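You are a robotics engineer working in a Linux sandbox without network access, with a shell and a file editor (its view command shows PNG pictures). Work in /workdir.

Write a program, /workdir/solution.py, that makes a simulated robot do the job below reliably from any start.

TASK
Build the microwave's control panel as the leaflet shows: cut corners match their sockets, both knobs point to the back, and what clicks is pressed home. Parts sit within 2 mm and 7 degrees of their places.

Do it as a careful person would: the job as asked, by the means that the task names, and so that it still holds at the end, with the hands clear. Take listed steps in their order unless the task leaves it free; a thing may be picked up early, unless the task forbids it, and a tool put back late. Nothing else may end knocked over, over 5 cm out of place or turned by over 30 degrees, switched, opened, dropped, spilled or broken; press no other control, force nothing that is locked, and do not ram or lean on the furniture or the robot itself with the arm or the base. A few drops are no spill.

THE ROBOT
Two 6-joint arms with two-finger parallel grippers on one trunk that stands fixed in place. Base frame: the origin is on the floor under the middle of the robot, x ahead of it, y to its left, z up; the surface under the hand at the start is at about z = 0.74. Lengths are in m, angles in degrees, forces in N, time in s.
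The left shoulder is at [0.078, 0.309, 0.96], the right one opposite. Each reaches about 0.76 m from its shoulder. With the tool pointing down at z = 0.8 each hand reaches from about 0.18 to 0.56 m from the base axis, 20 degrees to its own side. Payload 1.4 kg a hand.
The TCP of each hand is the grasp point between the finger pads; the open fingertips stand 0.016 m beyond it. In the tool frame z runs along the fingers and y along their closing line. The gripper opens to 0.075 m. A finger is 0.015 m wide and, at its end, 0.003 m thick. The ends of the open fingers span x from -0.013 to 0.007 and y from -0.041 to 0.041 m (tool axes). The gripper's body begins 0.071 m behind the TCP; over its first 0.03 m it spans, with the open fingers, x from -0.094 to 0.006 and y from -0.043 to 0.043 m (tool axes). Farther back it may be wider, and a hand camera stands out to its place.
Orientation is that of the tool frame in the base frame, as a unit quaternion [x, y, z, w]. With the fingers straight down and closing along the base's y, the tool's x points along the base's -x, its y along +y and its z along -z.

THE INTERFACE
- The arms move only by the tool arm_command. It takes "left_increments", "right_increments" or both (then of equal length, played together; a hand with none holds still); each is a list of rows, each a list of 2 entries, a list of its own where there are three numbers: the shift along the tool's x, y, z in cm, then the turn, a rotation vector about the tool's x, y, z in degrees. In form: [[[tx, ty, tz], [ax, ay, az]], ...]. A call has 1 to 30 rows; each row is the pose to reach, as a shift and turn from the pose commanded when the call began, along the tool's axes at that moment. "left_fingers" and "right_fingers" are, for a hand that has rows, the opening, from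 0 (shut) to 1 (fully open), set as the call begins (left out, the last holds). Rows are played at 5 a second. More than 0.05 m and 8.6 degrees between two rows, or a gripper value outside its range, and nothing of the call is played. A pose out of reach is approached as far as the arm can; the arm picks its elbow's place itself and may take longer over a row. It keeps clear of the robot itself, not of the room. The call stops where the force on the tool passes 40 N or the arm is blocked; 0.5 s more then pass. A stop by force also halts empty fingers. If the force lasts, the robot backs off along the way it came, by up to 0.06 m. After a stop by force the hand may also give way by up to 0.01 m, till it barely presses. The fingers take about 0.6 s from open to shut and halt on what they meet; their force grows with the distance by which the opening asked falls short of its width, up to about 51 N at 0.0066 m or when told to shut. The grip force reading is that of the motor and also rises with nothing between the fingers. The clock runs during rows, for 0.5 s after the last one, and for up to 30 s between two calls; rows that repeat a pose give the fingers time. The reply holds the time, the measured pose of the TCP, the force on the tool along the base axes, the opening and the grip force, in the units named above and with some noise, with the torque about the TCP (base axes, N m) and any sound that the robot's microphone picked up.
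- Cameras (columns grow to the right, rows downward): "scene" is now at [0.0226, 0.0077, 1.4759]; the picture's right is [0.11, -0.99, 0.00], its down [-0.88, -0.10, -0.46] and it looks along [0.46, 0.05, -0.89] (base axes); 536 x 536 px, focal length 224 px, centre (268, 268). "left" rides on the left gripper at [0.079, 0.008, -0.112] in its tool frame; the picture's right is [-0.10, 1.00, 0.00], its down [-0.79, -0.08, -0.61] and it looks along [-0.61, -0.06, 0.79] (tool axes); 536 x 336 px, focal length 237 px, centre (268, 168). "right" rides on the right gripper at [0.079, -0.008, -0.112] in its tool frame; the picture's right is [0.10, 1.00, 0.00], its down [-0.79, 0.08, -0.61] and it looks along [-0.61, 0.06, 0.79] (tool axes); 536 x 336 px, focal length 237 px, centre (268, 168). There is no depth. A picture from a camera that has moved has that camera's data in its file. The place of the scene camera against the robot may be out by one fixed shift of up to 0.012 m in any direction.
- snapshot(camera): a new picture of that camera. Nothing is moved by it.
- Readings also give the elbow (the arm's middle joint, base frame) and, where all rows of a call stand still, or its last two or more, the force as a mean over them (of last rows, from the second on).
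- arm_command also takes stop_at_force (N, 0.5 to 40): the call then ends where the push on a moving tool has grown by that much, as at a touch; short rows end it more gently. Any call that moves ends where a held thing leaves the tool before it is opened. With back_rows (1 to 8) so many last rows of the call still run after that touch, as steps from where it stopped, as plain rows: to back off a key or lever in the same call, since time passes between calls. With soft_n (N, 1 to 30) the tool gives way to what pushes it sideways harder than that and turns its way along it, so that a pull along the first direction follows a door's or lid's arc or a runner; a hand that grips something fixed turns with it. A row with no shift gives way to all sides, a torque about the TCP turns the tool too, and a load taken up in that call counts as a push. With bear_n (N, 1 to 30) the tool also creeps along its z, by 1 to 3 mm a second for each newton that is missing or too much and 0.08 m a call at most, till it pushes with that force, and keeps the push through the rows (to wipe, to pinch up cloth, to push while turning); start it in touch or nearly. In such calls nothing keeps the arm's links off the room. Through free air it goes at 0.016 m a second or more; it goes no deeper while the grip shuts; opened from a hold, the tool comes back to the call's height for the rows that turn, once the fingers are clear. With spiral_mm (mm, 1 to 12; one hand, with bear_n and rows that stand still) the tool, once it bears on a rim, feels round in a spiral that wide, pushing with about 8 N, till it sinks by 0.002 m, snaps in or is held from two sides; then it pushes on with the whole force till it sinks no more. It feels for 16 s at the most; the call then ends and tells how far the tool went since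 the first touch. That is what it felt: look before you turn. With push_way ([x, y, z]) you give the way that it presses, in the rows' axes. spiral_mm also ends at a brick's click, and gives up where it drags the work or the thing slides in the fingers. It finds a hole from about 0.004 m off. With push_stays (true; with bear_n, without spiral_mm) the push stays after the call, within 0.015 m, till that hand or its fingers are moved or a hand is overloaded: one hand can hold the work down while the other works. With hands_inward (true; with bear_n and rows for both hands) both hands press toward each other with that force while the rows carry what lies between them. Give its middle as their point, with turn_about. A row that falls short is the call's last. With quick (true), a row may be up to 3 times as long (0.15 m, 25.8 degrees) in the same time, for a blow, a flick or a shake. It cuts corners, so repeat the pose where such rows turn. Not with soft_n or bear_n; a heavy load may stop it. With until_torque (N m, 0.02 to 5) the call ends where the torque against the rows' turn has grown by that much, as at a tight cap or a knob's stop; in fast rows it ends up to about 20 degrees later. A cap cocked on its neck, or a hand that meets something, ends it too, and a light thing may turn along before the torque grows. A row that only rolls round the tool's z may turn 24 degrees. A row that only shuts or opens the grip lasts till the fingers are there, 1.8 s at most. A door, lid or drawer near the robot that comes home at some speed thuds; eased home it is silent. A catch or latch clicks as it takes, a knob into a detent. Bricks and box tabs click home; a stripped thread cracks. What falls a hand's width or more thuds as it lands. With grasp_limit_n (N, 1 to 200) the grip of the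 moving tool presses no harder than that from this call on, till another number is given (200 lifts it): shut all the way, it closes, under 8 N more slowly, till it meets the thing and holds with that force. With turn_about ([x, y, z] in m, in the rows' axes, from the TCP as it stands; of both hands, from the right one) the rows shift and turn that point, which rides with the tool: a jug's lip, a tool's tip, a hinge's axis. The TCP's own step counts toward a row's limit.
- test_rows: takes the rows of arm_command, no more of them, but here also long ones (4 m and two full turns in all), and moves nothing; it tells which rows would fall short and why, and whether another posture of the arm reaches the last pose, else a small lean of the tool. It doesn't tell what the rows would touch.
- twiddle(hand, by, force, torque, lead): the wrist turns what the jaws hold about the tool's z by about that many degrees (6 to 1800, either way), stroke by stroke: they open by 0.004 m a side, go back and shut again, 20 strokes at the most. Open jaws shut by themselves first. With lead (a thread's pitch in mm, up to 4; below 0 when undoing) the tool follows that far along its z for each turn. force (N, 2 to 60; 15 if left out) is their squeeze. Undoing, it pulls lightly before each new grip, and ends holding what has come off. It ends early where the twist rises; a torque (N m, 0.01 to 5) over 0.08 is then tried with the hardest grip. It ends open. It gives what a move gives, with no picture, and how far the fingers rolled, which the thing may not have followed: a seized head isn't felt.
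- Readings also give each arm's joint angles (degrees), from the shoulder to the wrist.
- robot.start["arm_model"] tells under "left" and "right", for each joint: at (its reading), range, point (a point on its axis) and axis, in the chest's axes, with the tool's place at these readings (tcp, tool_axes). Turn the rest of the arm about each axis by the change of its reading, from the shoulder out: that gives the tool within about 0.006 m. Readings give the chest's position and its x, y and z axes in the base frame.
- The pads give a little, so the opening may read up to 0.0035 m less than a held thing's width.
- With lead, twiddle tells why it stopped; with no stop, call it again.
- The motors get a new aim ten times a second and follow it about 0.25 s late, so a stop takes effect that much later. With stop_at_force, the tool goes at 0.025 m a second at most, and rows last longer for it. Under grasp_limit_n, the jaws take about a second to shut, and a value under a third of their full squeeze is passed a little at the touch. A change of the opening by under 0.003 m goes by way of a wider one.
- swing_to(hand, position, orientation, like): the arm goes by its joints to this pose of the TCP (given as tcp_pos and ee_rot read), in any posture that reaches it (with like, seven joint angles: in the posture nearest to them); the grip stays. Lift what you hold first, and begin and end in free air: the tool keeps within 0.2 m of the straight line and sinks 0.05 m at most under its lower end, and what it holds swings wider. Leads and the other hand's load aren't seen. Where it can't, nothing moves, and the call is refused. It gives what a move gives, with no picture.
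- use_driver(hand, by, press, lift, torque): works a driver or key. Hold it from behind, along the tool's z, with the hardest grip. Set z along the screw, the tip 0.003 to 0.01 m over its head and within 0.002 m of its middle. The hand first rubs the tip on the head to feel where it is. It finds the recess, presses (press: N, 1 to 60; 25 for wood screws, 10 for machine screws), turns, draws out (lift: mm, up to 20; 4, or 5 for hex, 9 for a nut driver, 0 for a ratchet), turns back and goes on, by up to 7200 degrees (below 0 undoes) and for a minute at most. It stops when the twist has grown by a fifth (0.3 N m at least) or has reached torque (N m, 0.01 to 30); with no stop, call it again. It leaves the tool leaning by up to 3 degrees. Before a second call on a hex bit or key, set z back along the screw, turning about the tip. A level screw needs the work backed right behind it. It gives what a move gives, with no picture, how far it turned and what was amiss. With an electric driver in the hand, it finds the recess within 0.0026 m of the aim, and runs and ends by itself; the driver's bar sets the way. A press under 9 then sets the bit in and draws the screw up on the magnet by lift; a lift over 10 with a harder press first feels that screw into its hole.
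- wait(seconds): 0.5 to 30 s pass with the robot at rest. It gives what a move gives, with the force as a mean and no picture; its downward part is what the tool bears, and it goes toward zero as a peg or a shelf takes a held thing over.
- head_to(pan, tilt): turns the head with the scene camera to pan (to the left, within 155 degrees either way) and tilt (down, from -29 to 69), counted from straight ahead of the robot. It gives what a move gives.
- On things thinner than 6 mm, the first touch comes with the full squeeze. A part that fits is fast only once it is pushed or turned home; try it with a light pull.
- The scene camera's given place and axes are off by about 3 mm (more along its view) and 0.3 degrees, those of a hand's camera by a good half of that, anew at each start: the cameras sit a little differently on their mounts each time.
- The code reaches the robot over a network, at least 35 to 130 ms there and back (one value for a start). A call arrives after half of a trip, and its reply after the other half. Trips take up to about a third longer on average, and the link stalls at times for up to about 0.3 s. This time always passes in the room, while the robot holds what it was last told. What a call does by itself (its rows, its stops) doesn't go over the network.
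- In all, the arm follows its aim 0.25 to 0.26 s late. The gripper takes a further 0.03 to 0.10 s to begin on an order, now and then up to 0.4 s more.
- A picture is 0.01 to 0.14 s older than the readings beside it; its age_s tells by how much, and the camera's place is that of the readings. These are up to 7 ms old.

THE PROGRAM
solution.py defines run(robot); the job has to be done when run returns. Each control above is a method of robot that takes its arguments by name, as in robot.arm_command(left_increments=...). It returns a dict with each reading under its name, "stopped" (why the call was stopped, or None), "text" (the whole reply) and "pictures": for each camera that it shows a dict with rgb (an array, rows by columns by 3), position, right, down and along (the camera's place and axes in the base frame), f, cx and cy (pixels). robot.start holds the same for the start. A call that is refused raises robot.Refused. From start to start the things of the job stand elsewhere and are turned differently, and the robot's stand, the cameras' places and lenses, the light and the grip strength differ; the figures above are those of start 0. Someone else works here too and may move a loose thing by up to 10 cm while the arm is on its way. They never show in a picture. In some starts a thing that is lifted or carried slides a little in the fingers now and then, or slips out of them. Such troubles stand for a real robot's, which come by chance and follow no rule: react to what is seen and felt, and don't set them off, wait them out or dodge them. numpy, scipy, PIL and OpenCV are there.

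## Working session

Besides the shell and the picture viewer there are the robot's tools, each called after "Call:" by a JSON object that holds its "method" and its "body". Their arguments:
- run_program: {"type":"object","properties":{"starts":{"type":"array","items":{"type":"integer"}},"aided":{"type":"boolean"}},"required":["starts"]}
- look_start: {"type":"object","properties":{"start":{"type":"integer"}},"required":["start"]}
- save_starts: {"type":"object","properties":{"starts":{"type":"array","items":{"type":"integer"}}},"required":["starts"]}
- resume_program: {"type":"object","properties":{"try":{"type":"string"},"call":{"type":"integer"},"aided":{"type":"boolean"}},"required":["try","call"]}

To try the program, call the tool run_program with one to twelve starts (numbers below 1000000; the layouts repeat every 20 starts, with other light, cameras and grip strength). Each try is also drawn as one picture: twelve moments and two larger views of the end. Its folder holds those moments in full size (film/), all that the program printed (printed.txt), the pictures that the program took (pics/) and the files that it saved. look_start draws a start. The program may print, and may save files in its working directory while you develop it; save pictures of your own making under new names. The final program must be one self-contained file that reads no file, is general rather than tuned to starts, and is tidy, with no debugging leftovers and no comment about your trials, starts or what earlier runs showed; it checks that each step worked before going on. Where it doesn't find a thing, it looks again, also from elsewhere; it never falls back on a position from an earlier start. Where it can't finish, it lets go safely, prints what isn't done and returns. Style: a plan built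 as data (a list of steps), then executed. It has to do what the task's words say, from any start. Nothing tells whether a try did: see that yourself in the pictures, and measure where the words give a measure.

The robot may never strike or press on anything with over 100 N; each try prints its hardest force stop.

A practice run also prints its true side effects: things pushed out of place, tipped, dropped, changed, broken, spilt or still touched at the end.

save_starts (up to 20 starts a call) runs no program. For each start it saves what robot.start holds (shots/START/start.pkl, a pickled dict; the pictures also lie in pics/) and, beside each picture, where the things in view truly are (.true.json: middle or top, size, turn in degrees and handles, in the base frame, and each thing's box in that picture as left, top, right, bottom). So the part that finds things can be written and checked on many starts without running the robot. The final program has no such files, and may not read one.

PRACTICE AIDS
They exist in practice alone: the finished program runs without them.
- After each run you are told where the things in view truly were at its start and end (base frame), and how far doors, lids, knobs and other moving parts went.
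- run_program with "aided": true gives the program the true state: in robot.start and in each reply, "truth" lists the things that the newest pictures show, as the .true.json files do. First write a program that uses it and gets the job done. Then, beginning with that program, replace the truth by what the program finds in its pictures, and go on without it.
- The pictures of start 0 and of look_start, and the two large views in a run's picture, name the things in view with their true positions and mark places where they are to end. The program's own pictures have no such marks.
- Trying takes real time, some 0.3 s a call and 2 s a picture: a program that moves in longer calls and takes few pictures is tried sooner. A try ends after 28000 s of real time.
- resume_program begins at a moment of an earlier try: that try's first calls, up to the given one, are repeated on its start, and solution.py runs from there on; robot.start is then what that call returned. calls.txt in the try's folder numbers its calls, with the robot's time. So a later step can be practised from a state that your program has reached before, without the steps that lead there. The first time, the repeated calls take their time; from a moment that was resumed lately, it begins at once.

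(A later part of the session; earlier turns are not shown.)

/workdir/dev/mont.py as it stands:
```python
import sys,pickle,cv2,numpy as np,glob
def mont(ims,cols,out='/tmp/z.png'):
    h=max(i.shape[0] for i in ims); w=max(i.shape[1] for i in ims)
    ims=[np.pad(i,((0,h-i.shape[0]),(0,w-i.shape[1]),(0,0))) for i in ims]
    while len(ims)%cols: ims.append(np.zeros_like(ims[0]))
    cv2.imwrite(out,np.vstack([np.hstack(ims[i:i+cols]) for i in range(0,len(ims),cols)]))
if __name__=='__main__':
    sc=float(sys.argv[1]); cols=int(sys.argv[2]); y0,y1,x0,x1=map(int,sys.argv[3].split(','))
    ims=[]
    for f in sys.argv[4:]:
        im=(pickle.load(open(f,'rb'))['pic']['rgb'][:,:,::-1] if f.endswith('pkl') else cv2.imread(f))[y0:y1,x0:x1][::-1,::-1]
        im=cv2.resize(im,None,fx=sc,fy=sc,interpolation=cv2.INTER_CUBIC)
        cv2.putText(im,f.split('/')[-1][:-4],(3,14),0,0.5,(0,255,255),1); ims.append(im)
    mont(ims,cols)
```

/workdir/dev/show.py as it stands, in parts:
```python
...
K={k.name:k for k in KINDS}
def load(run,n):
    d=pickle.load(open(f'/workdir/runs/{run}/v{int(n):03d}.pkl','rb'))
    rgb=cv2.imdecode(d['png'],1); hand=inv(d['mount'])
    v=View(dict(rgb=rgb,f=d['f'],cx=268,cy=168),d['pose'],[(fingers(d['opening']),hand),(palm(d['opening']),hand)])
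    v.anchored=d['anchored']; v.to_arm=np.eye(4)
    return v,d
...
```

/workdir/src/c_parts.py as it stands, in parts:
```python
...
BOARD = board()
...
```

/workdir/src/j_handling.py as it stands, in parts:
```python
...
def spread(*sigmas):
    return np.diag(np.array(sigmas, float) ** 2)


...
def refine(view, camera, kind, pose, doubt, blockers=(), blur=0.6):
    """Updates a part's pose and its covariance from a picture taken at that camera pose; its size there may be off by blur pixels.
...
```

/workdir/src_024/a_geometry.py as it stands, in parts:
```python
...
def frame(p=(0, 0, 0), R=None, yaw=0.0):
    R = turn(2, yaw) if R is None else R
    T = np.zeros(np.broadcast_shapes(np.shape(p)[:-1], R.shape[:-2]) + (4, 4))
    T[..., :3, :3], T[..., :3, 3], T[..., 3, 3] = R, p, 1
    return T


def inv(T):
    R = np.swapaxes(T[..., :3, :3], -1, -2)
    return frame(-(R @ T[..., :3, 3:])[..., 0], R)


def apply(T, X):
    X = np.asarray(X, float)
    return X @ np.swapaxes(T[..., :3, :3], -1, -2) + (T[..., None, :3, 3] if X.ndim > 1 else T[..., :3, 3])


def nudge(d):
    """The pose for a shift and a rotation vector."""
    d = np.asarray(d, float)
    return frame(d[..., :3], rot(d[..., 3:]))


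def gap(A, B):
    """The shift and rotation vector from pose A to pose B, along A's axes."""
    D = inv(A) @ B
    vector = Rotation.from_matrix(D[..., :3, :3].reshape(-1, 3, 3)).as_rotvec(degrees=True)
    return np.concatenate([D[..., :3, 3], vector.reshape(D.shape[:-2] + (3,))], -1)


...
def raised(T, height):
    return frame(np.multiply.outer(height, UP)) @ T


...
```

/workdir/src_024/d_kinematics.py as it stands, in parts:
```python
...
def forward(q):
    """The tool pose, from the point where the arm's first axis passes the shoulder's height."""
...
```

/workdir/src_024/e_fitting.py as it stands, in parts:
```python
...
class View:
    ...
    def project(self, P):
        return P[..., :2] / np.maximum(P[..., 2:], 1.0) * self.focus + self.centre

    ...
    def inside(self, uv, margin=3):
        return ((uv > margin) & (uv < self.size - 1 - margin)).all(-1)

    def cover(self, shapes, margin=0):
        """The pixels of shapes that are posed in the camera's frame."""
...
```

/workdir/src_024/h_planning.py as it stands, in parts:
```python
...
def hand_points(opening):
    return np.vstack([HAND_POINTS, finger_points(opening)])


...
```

View /tmp/z.png

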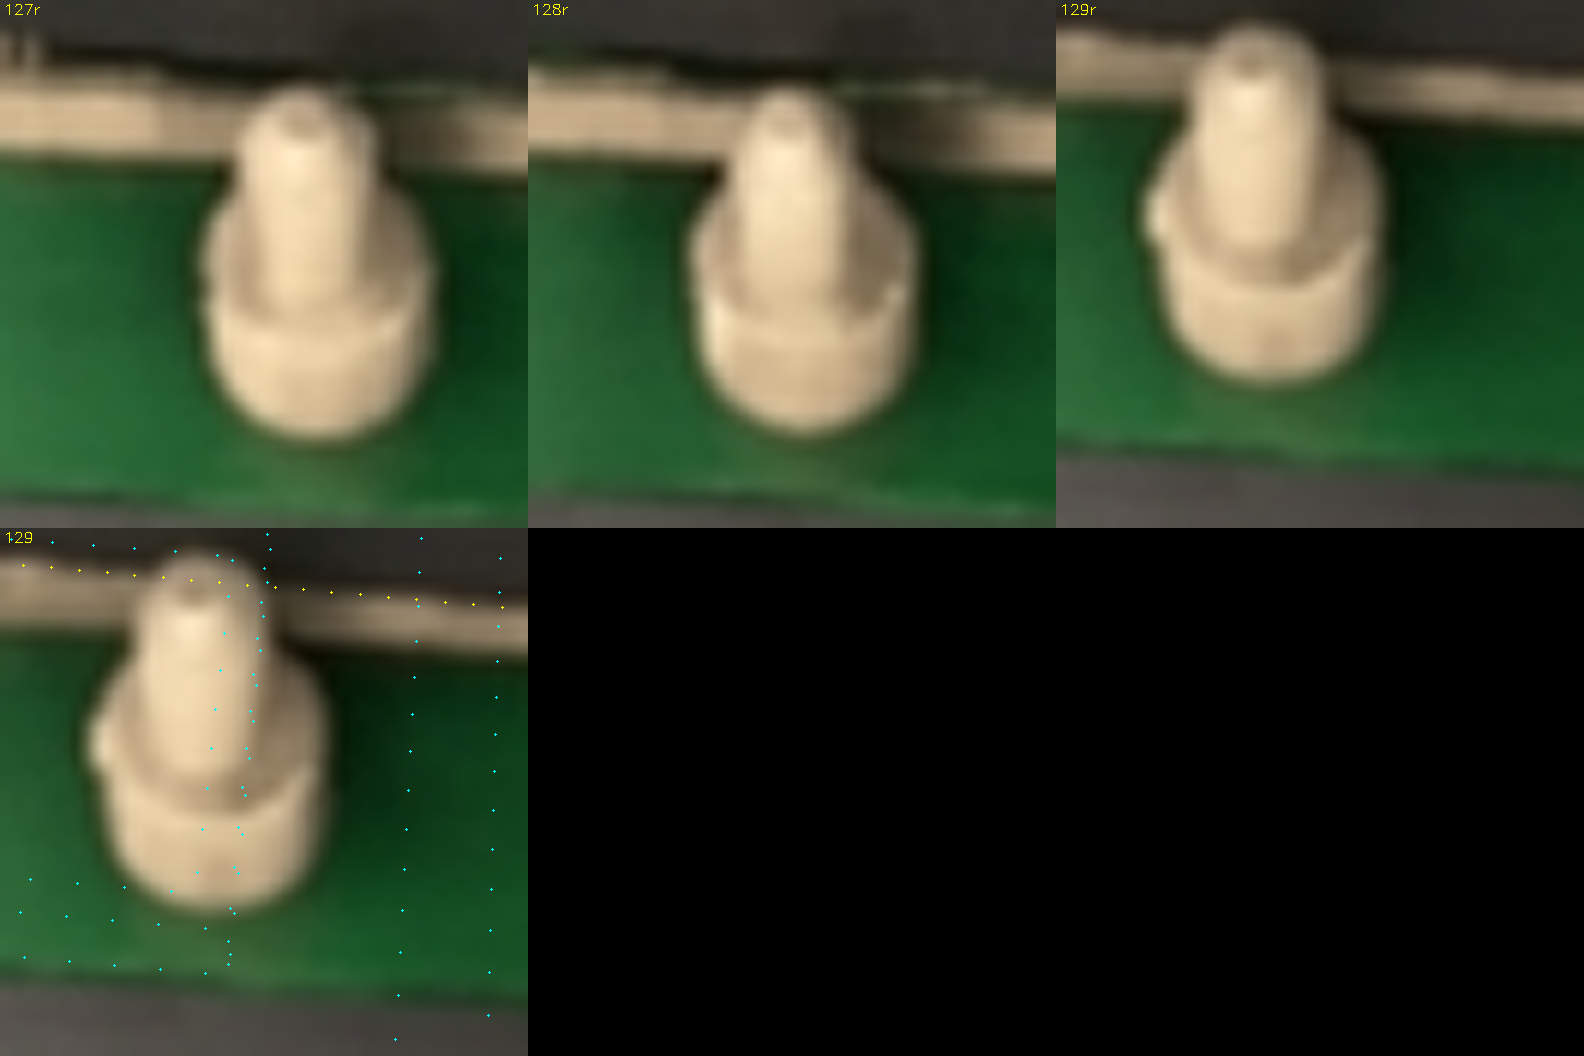

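```bash
cd /workdir; for s in 1 2 3 5; do echo s$s; awk '/PICK fuse/{f=1} /PICK buzzer/{f=0} f' runs/027_start$s/log.txt | grep "AFTER\|poked\|POKE\|width\|heard\|NOTE lay" | grep -v PICK | cut -c1-170; done; for s in 1 2 3; do grep AFTER runs/027_start$s/log.txt | grep -v fuse | cut -d'[' -f2,3,4 | cut -c1-62 | tr '\n' ';' | sed 's/  */ /g'; echo; done
```

```text
s1
c138 v40 NOTE lay 1.90 -0.14
c142 v41   AFTER [0.17 -0.24 5.09 0.86 0.00 0.07] 0.85 [[e fuse [505.00 98.00 770.00] [766.00 773.00] 90.00 1]]
c143 v41 POKE fuse left pitch 16.00 heading -30.00
c148 v42   poked 10 [-0.42 -0.43 1.60]
c149 v42 TEXT [heard: snap]
c149 v42   poked 17 [-1.20 0.30 -2.30]
c152 v43   AFTER [0.15 0.54 0.20 0.22 0.00 -0.33] 0.85 [[e fuse [505.00 98.00 765.00] [761.00 769.00] 90.00 14]]
s2
c129 v39 NOTE lay -0.15 -0.37
c133 v40   AFTER [-0.17 -1.56 5.11 -0.60 -0.00 -0.05] 0.83 [[e fuse [506.00 48.00 770.00] [766.00 773.00] -90.00 1]]
c141 v41 NOTE width 30.70
c144 v42   AFTER [-0.21 -0.05 5.21 -0.72 -0.00 0.04] 0.85 [[e fuse [505.00 48.00 770.00] [767.00 773.00] -90.00 1]]
c145 v42 POKE fuse left pitch 16.00 heading -30.00
c151 v43   poked 10 [0.24 -0.19 3.13]
c152 v43 TEXT [heard: snap]
c152 v43   poked 17 [-0.16 1.24 -2.04]
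c155 v44   AFTER [-0.07 -0.89 0.12 0.43 -0.00 -0.41] 0.84 [[e fuse [505.00 48.00 765.00] [760.00 769.00] -90.00 33]]
s3
c138 v40 NOTE lay 2.53 -2.37
c147 v42 NOTE lay 3.56 -2.08
c163 v45 NOTE lay 3.80 -2.76
c169 v47 NOTE lay 3.45 -1.33
c175 v49 NOTE lay 0.11 -0.34
c179 v50   AFTER [-0.03 -0.44 4.84 -3.44 -0.00 -0.27] 0.83 [[e fuse [506.00 -52.00 769.00] [765.00 773.00] -90.00 3]]
c180 v50 POKE fuse left pitch 30.00 heading -30.00
c185 v51   poked 10 [0.69 -0.55 3.22]
c186 v51 TEXT [heard: snap]
c186 v51   poked 17 [-0.48 -0.15 -1.80]
c189 v52   AFTER [-0.13 -1.72 0.32 -0.10 -0.00 -0.27] 0.85 [[e fuse [506.00 -52.00 765.00] [761.00 769.00] -90.00 12]]
s5
c131 v39 NOTE lay 0.69 0.83
c135 v40   AFTER [0.23 1.10 5.50 0.25 0.00 0.04] 0.85 [[e fuse [556.00 48.00 770.00] [767.00 773.00] 90.00 0]]
c144 v41 NOTE width 35.90
c147 v42   AFTER [0.02 1.40 4.82 1.39 0.00 0.02] 0.84 [[e fuse [556.00 48.00 770.00] [767.00 773.00] 90.00 0]]
c148 v42 POKE fuse left pitch 23.00 heading -30.00
c154 v43   poked 10 [0.20 -0.01 2.84]
c155 v43   poked 17 [-1.07 0.87 -2.21]
c156 v43 TEXT [heard: snap]
c156 v43   poked 24 [-3.15 4.56 -6.25]
c159 v44   AFTER [0.31 2.11 0.63 1.51 -0.00 -0.41] 0.80 [[e fuse [557.00 48.00 766.00] [760.00 771.00] 87.00 36]]
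-0.01 -0.11 0.28 1.53 2.91 -0.18] 0.79 [[buzzer ;-0.35 0.14 1.31 1.44 0.57 1.04] 0.82 [[relay ;0.14 -0.07 1.76 2.04 -2.39 0.71] 0.72 [[module ;-0.30 0.11 0.51 -0.39 0.44 0.17] 0.79 [[ timer ;0.18 0.47 0.78 0.91 0.04 -0.37] 0.78 [[lector ;-0.18 -0.89 0.68 -2.22 0.91 -1.56] 0.75 [[switch ;0.75 -0.17 1.59 -2.47 -1.97 0.54] 0.78 [[switch ;-0.11 0.32 0.57 0.37 0.67 0.32] 0.79 [[lunger ;0.29 -0.02 0.51 0.55 -0.90 2.03] 0.76 [[keycap ;0.46 -0.04 0.62 -0.13 -1.16 0.06] 0.83 [[keycap ;
-0.00 -0.13 0.70 2.45 0.97 -0.21] 0.78 [[buzzer ;0.13 -0.49 0.87 -1.07 2.75 -0.77] 0.83 [[relay ;0.13 -0.10 0.87 -0.73 -0.17 -1.04] 0.83 [[relay ;-0.01 -0.59 0.11 0.99 0.08 0.12] 0.82 [[module ;0.11 0.53 0.35 1.05 0.49 0.07] 0.77 [[ timer ;0.07 0.30 0.23 0.85 1.18 -0.02] 0.81 [[lector ;0.11 0.23 0.93 0.80 0.40 0.16] 0.78 [[switch ;-0.17 -0.12 1.28 1.13 1.37 1.65] 0.79 [[switch ;0.16 -0.27 1.01 -0.44 -1.06 -0.44] 0.79 [[lunger ;
-0.21 -0.35 0.29 1.00 0.91 0.30] 0.74 [[buzzer ;-0.27 0.13 1.26 2.52 0.54 0.20] 0.80 [[relay ;-0.03 -0.48 -0.06 1.18 0.46 0.11] 0.84 [[module ;-0.19 0.48 1.00 0.99 2.20 -0.20] 0.71 [[ timer ;-0.13 0.12 0.77 1.43 0.12 -0.90] 0.71 [[lector ;-0.50 -0.09 0.43 -0.49 1.13 0.58] 0.76 [[switch ;-0.12 -0.06 1.49 -0.06 3.19 2.37] 0.76 [[switch ;
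```

```bash
cd /workdir; cat > dev/greedy.py <<'E'
import sys,itertools
sys.path[:0]=['/workdir','/workdir/dev']
from show import *
v,d=load('027_start5',20); mount=d['mount']; print(d['side'])
blk=v.cover(v.blockers,10); root=frame([58,300,960-740.])
st=pickle.load(open('/workdir/runs/027_start5/ck0103.pk','rb')); root=raised(st['arms'][0]['root'],-740); print(root[:3,3], d['opening'])
X,Y=np.meshgrid(np.arange(790,190,-20),np.arange(570,-41,-20),indexing='ij'); P=np.c_[X.ravel(),Y.ravel(),np.full(X.size,10.)]
r=np.hypot(P[:,0]-58,P[:,1]-300)
w=np.where(np.hypot(P[:,0],P[:,1])<835,1.,0.02)*np.where(np.hypot(P[:,0],P[:,1])<670,1,0.4)*np.where(abs(P[:,1])<520,1,.5)
C=[]
for q in itertools.product(range(-65,61,10),range(-30,41,10),range(60,131,10),range(40,81,10),(-30,0,30),(-90,-60,-30,0,30,60,90)):
    C.append(q)
C=np.array(C,float); T=root@forward(C)
H=apply(T,hand_points(75)); ok=(H[...,2].min(1)>135)&(H[...,0].min(1)>150)&(H[...,1].min(1)>-60)&(T[:,2,3]<330)
C,T=C[ok],T[ok]; print(len(C))
S=np.zeros((len(C),len(P)),'f2')
for i,t in enumerate(T):
    cam=t@mount; Q=apply(inv(cam),P); uv=v.project(Q); dist=np.linalg.norm(Q,axis=1)
    ok=v.inside(uv,22)&(Q[:,2]>0)&(cam[2,3]/dist>0.5); j=np.flatnonzero(ok); ok[j]=~blk[uv[j,1].astype(int),uv[j,0].astype(int)]
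    S[i]=ok*np.clip((470-dist)/110,0,1)
def score(sel): return S[sel].astype('f4').max(0) if sel else np.zeros(len(P),'f4')
sel=[]
def best(base): return int(np.argmax(np.concatenate([np.maximum(S[k:k+4000].astype('f4'),base)@w for k in range(0,len(S),4000)])))
for n in range(9): sel.append(best(score(sel)))
for it in range(2):
    for k in range(len(sel)): sel[k]=best(score(sel[:k]+sel[k+1:]))
print([tuple(int(x) for x in C[i]) for i in sorted(sel,key=lambda i:-C[i,0])], score(sel)@w/w.sum())
for row,x in zip(score(sel).reshape(X.shape),X[:,0]): print(x,''.join('#' if c>.9 else str(int(c*10)) for c in row))
E
timeout 550 python3 dev/greedy.py
```

```text
left
[ 60.06 299.89 219.9 ] 74.80000000000001
20801
[(15, 40, 70, 60, 0, 90), (5, 20, 110, 40, -30, 90), (-5, 40, 70, 40, -30, -30), (-15, 40, 80, 60, 30, -90), (-15, 40, 70, 50, -30, -60), (-25, 40, 70, 50, 0, 90), (-25, 40, 70, 50, -30, -60), (-35, 10, 120, 50, -30, 90), (-35, 30, 90, 80, 0, -30)] 0.9931667022025953
790 0555554455667788888877777446543
770 0776666567788############667655
750 0888877678###############7#8777
730 1#####88#####################88
710 2##############################
690 34###########################87
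670 55############################8
650 66#############################
630 77#######8#####################
610 88#############################
590 ###############################
570 ###############################
550 ###############################
530 ###############################
510 ###############################
490 ###############################
470 ###############################
450 ###############################
430 ###############################
410 ###############################
390 ###############################
370 ###############################
350 ###############################
330 ###############################
310 ###############################
290 ###############################
270 ###############################
250 ###############################
230 ###############################
210 ###############################
```

```bash
cd /workdir; cat > dev/tilt.py <<'E'
import sys,glob,os
sys.path[:0]=['/workdir','/workdir/dev']
from show import *
def test(r,n,name):
    v,d=load(r,n)
    for k,T,ft in d['things']:
        if k==name and ft:
            bl=[(K[k2].shape,inv(v.pose)@T2) for k2,T2,f2 in d['things'] if (f2 or (d['held'] and d['held'][0]==k2)) and T2 is not T and k2!='microswitch']+[(BOARD,inv(v.pose)@d['board'])]
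            out=[]
            for lean in ((0,0),(0,12),(0,-12),(12,0),(-12,0),(0,28),(0,-28),(25,0),(-25,0)):
                S=T@frame([0,0,6])@nudge([0,0,0,*lean,0])@frame([0,0,-6])
                p,_,s=refine(v,v.pose,K[k],S,spread(0.7,0.7,1,4,4,2),bl,2.5)
                out.append((s,gap(T,p)))
            b=max(out,key=lambda o:np.nan_to_num(o[0]))
            print(r[-2:],n,name,v.anchored,'upright',round(out[0][0],2),np.round(out[0][1],1),'best',round(b[0],2),np.round(b[1],1))
for n in (149,155,156,157,158): test('027_start1',n,'start keycap')
test('027_start1',158,'stop keycap')
for n in (149,155,158): test('027_start1',n,'door plunger')
E
python3 dev/tilt.py; python3 dev/show.py 027_start1 4 tip 158r 158
```

```text
t1 149 start keycap True upright 0.76 [ 0.4 -0.1  0.3  0.9 -1.3  2.3] best 0.78 [ 0.8  1.2  0.4  8.1 -1.8  3.2]
t1 155 start keycap True upright 0.8 [-0.5 -0.1  0.5  0.1  1.6  0.3] best 0.81 [-0.4 -1.5  0.9 -7.   1.7  1. ]
t1 156 start keycap True upright 0.84 [ 0.1 -0.2  0.5  0.7  0.1  0.5] best 0.84 [ 0.1 -0.2  0.5  0.7  0.1  0.5]
t1 157 start keycap True upright 0.8 [-0.3 -0.1  0.4  0.5  1.2 -0.1] best 0.8 [-0.3 -0.1  0.4  0.5  1.2 -0.1]
t1 158 start keycap True upright 0.57 [-0.3 -0.1  0.2  1.2 -5.9 -3.4] best 0.79 [  0.3  -0.    0.6   0.6 -12.8   0.5]
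t1 158 stop keycap True upright 0.84 [ 0.5 -0.2  0.5 -0.1 -1.5  0.3] best 0.84 [ 0.5 -0.2  0.5 -0.1 -1.5  0.3]
t1 149 door plunger True upright 0.83 [-0.1  0.2  0.5  0.2  0.  -0.2] best 0.83 [-0.1  0.2  0.5  0.2  0.  -0.2]
t1 155 door plunger True upright 0.84 [-0.5  0.3  0.3  0.   1.3  0.3] best 0.84 [-0.5  0.3  0.3  0.   1.3  0.3]
t1 158 door plunger True upright 0.83 [-0.3  0.2  0.3 -0.2  0.8 -0.1] best 0.83 [-0.3  0.2  0.3 -0.2  0.8 -0.1]
```

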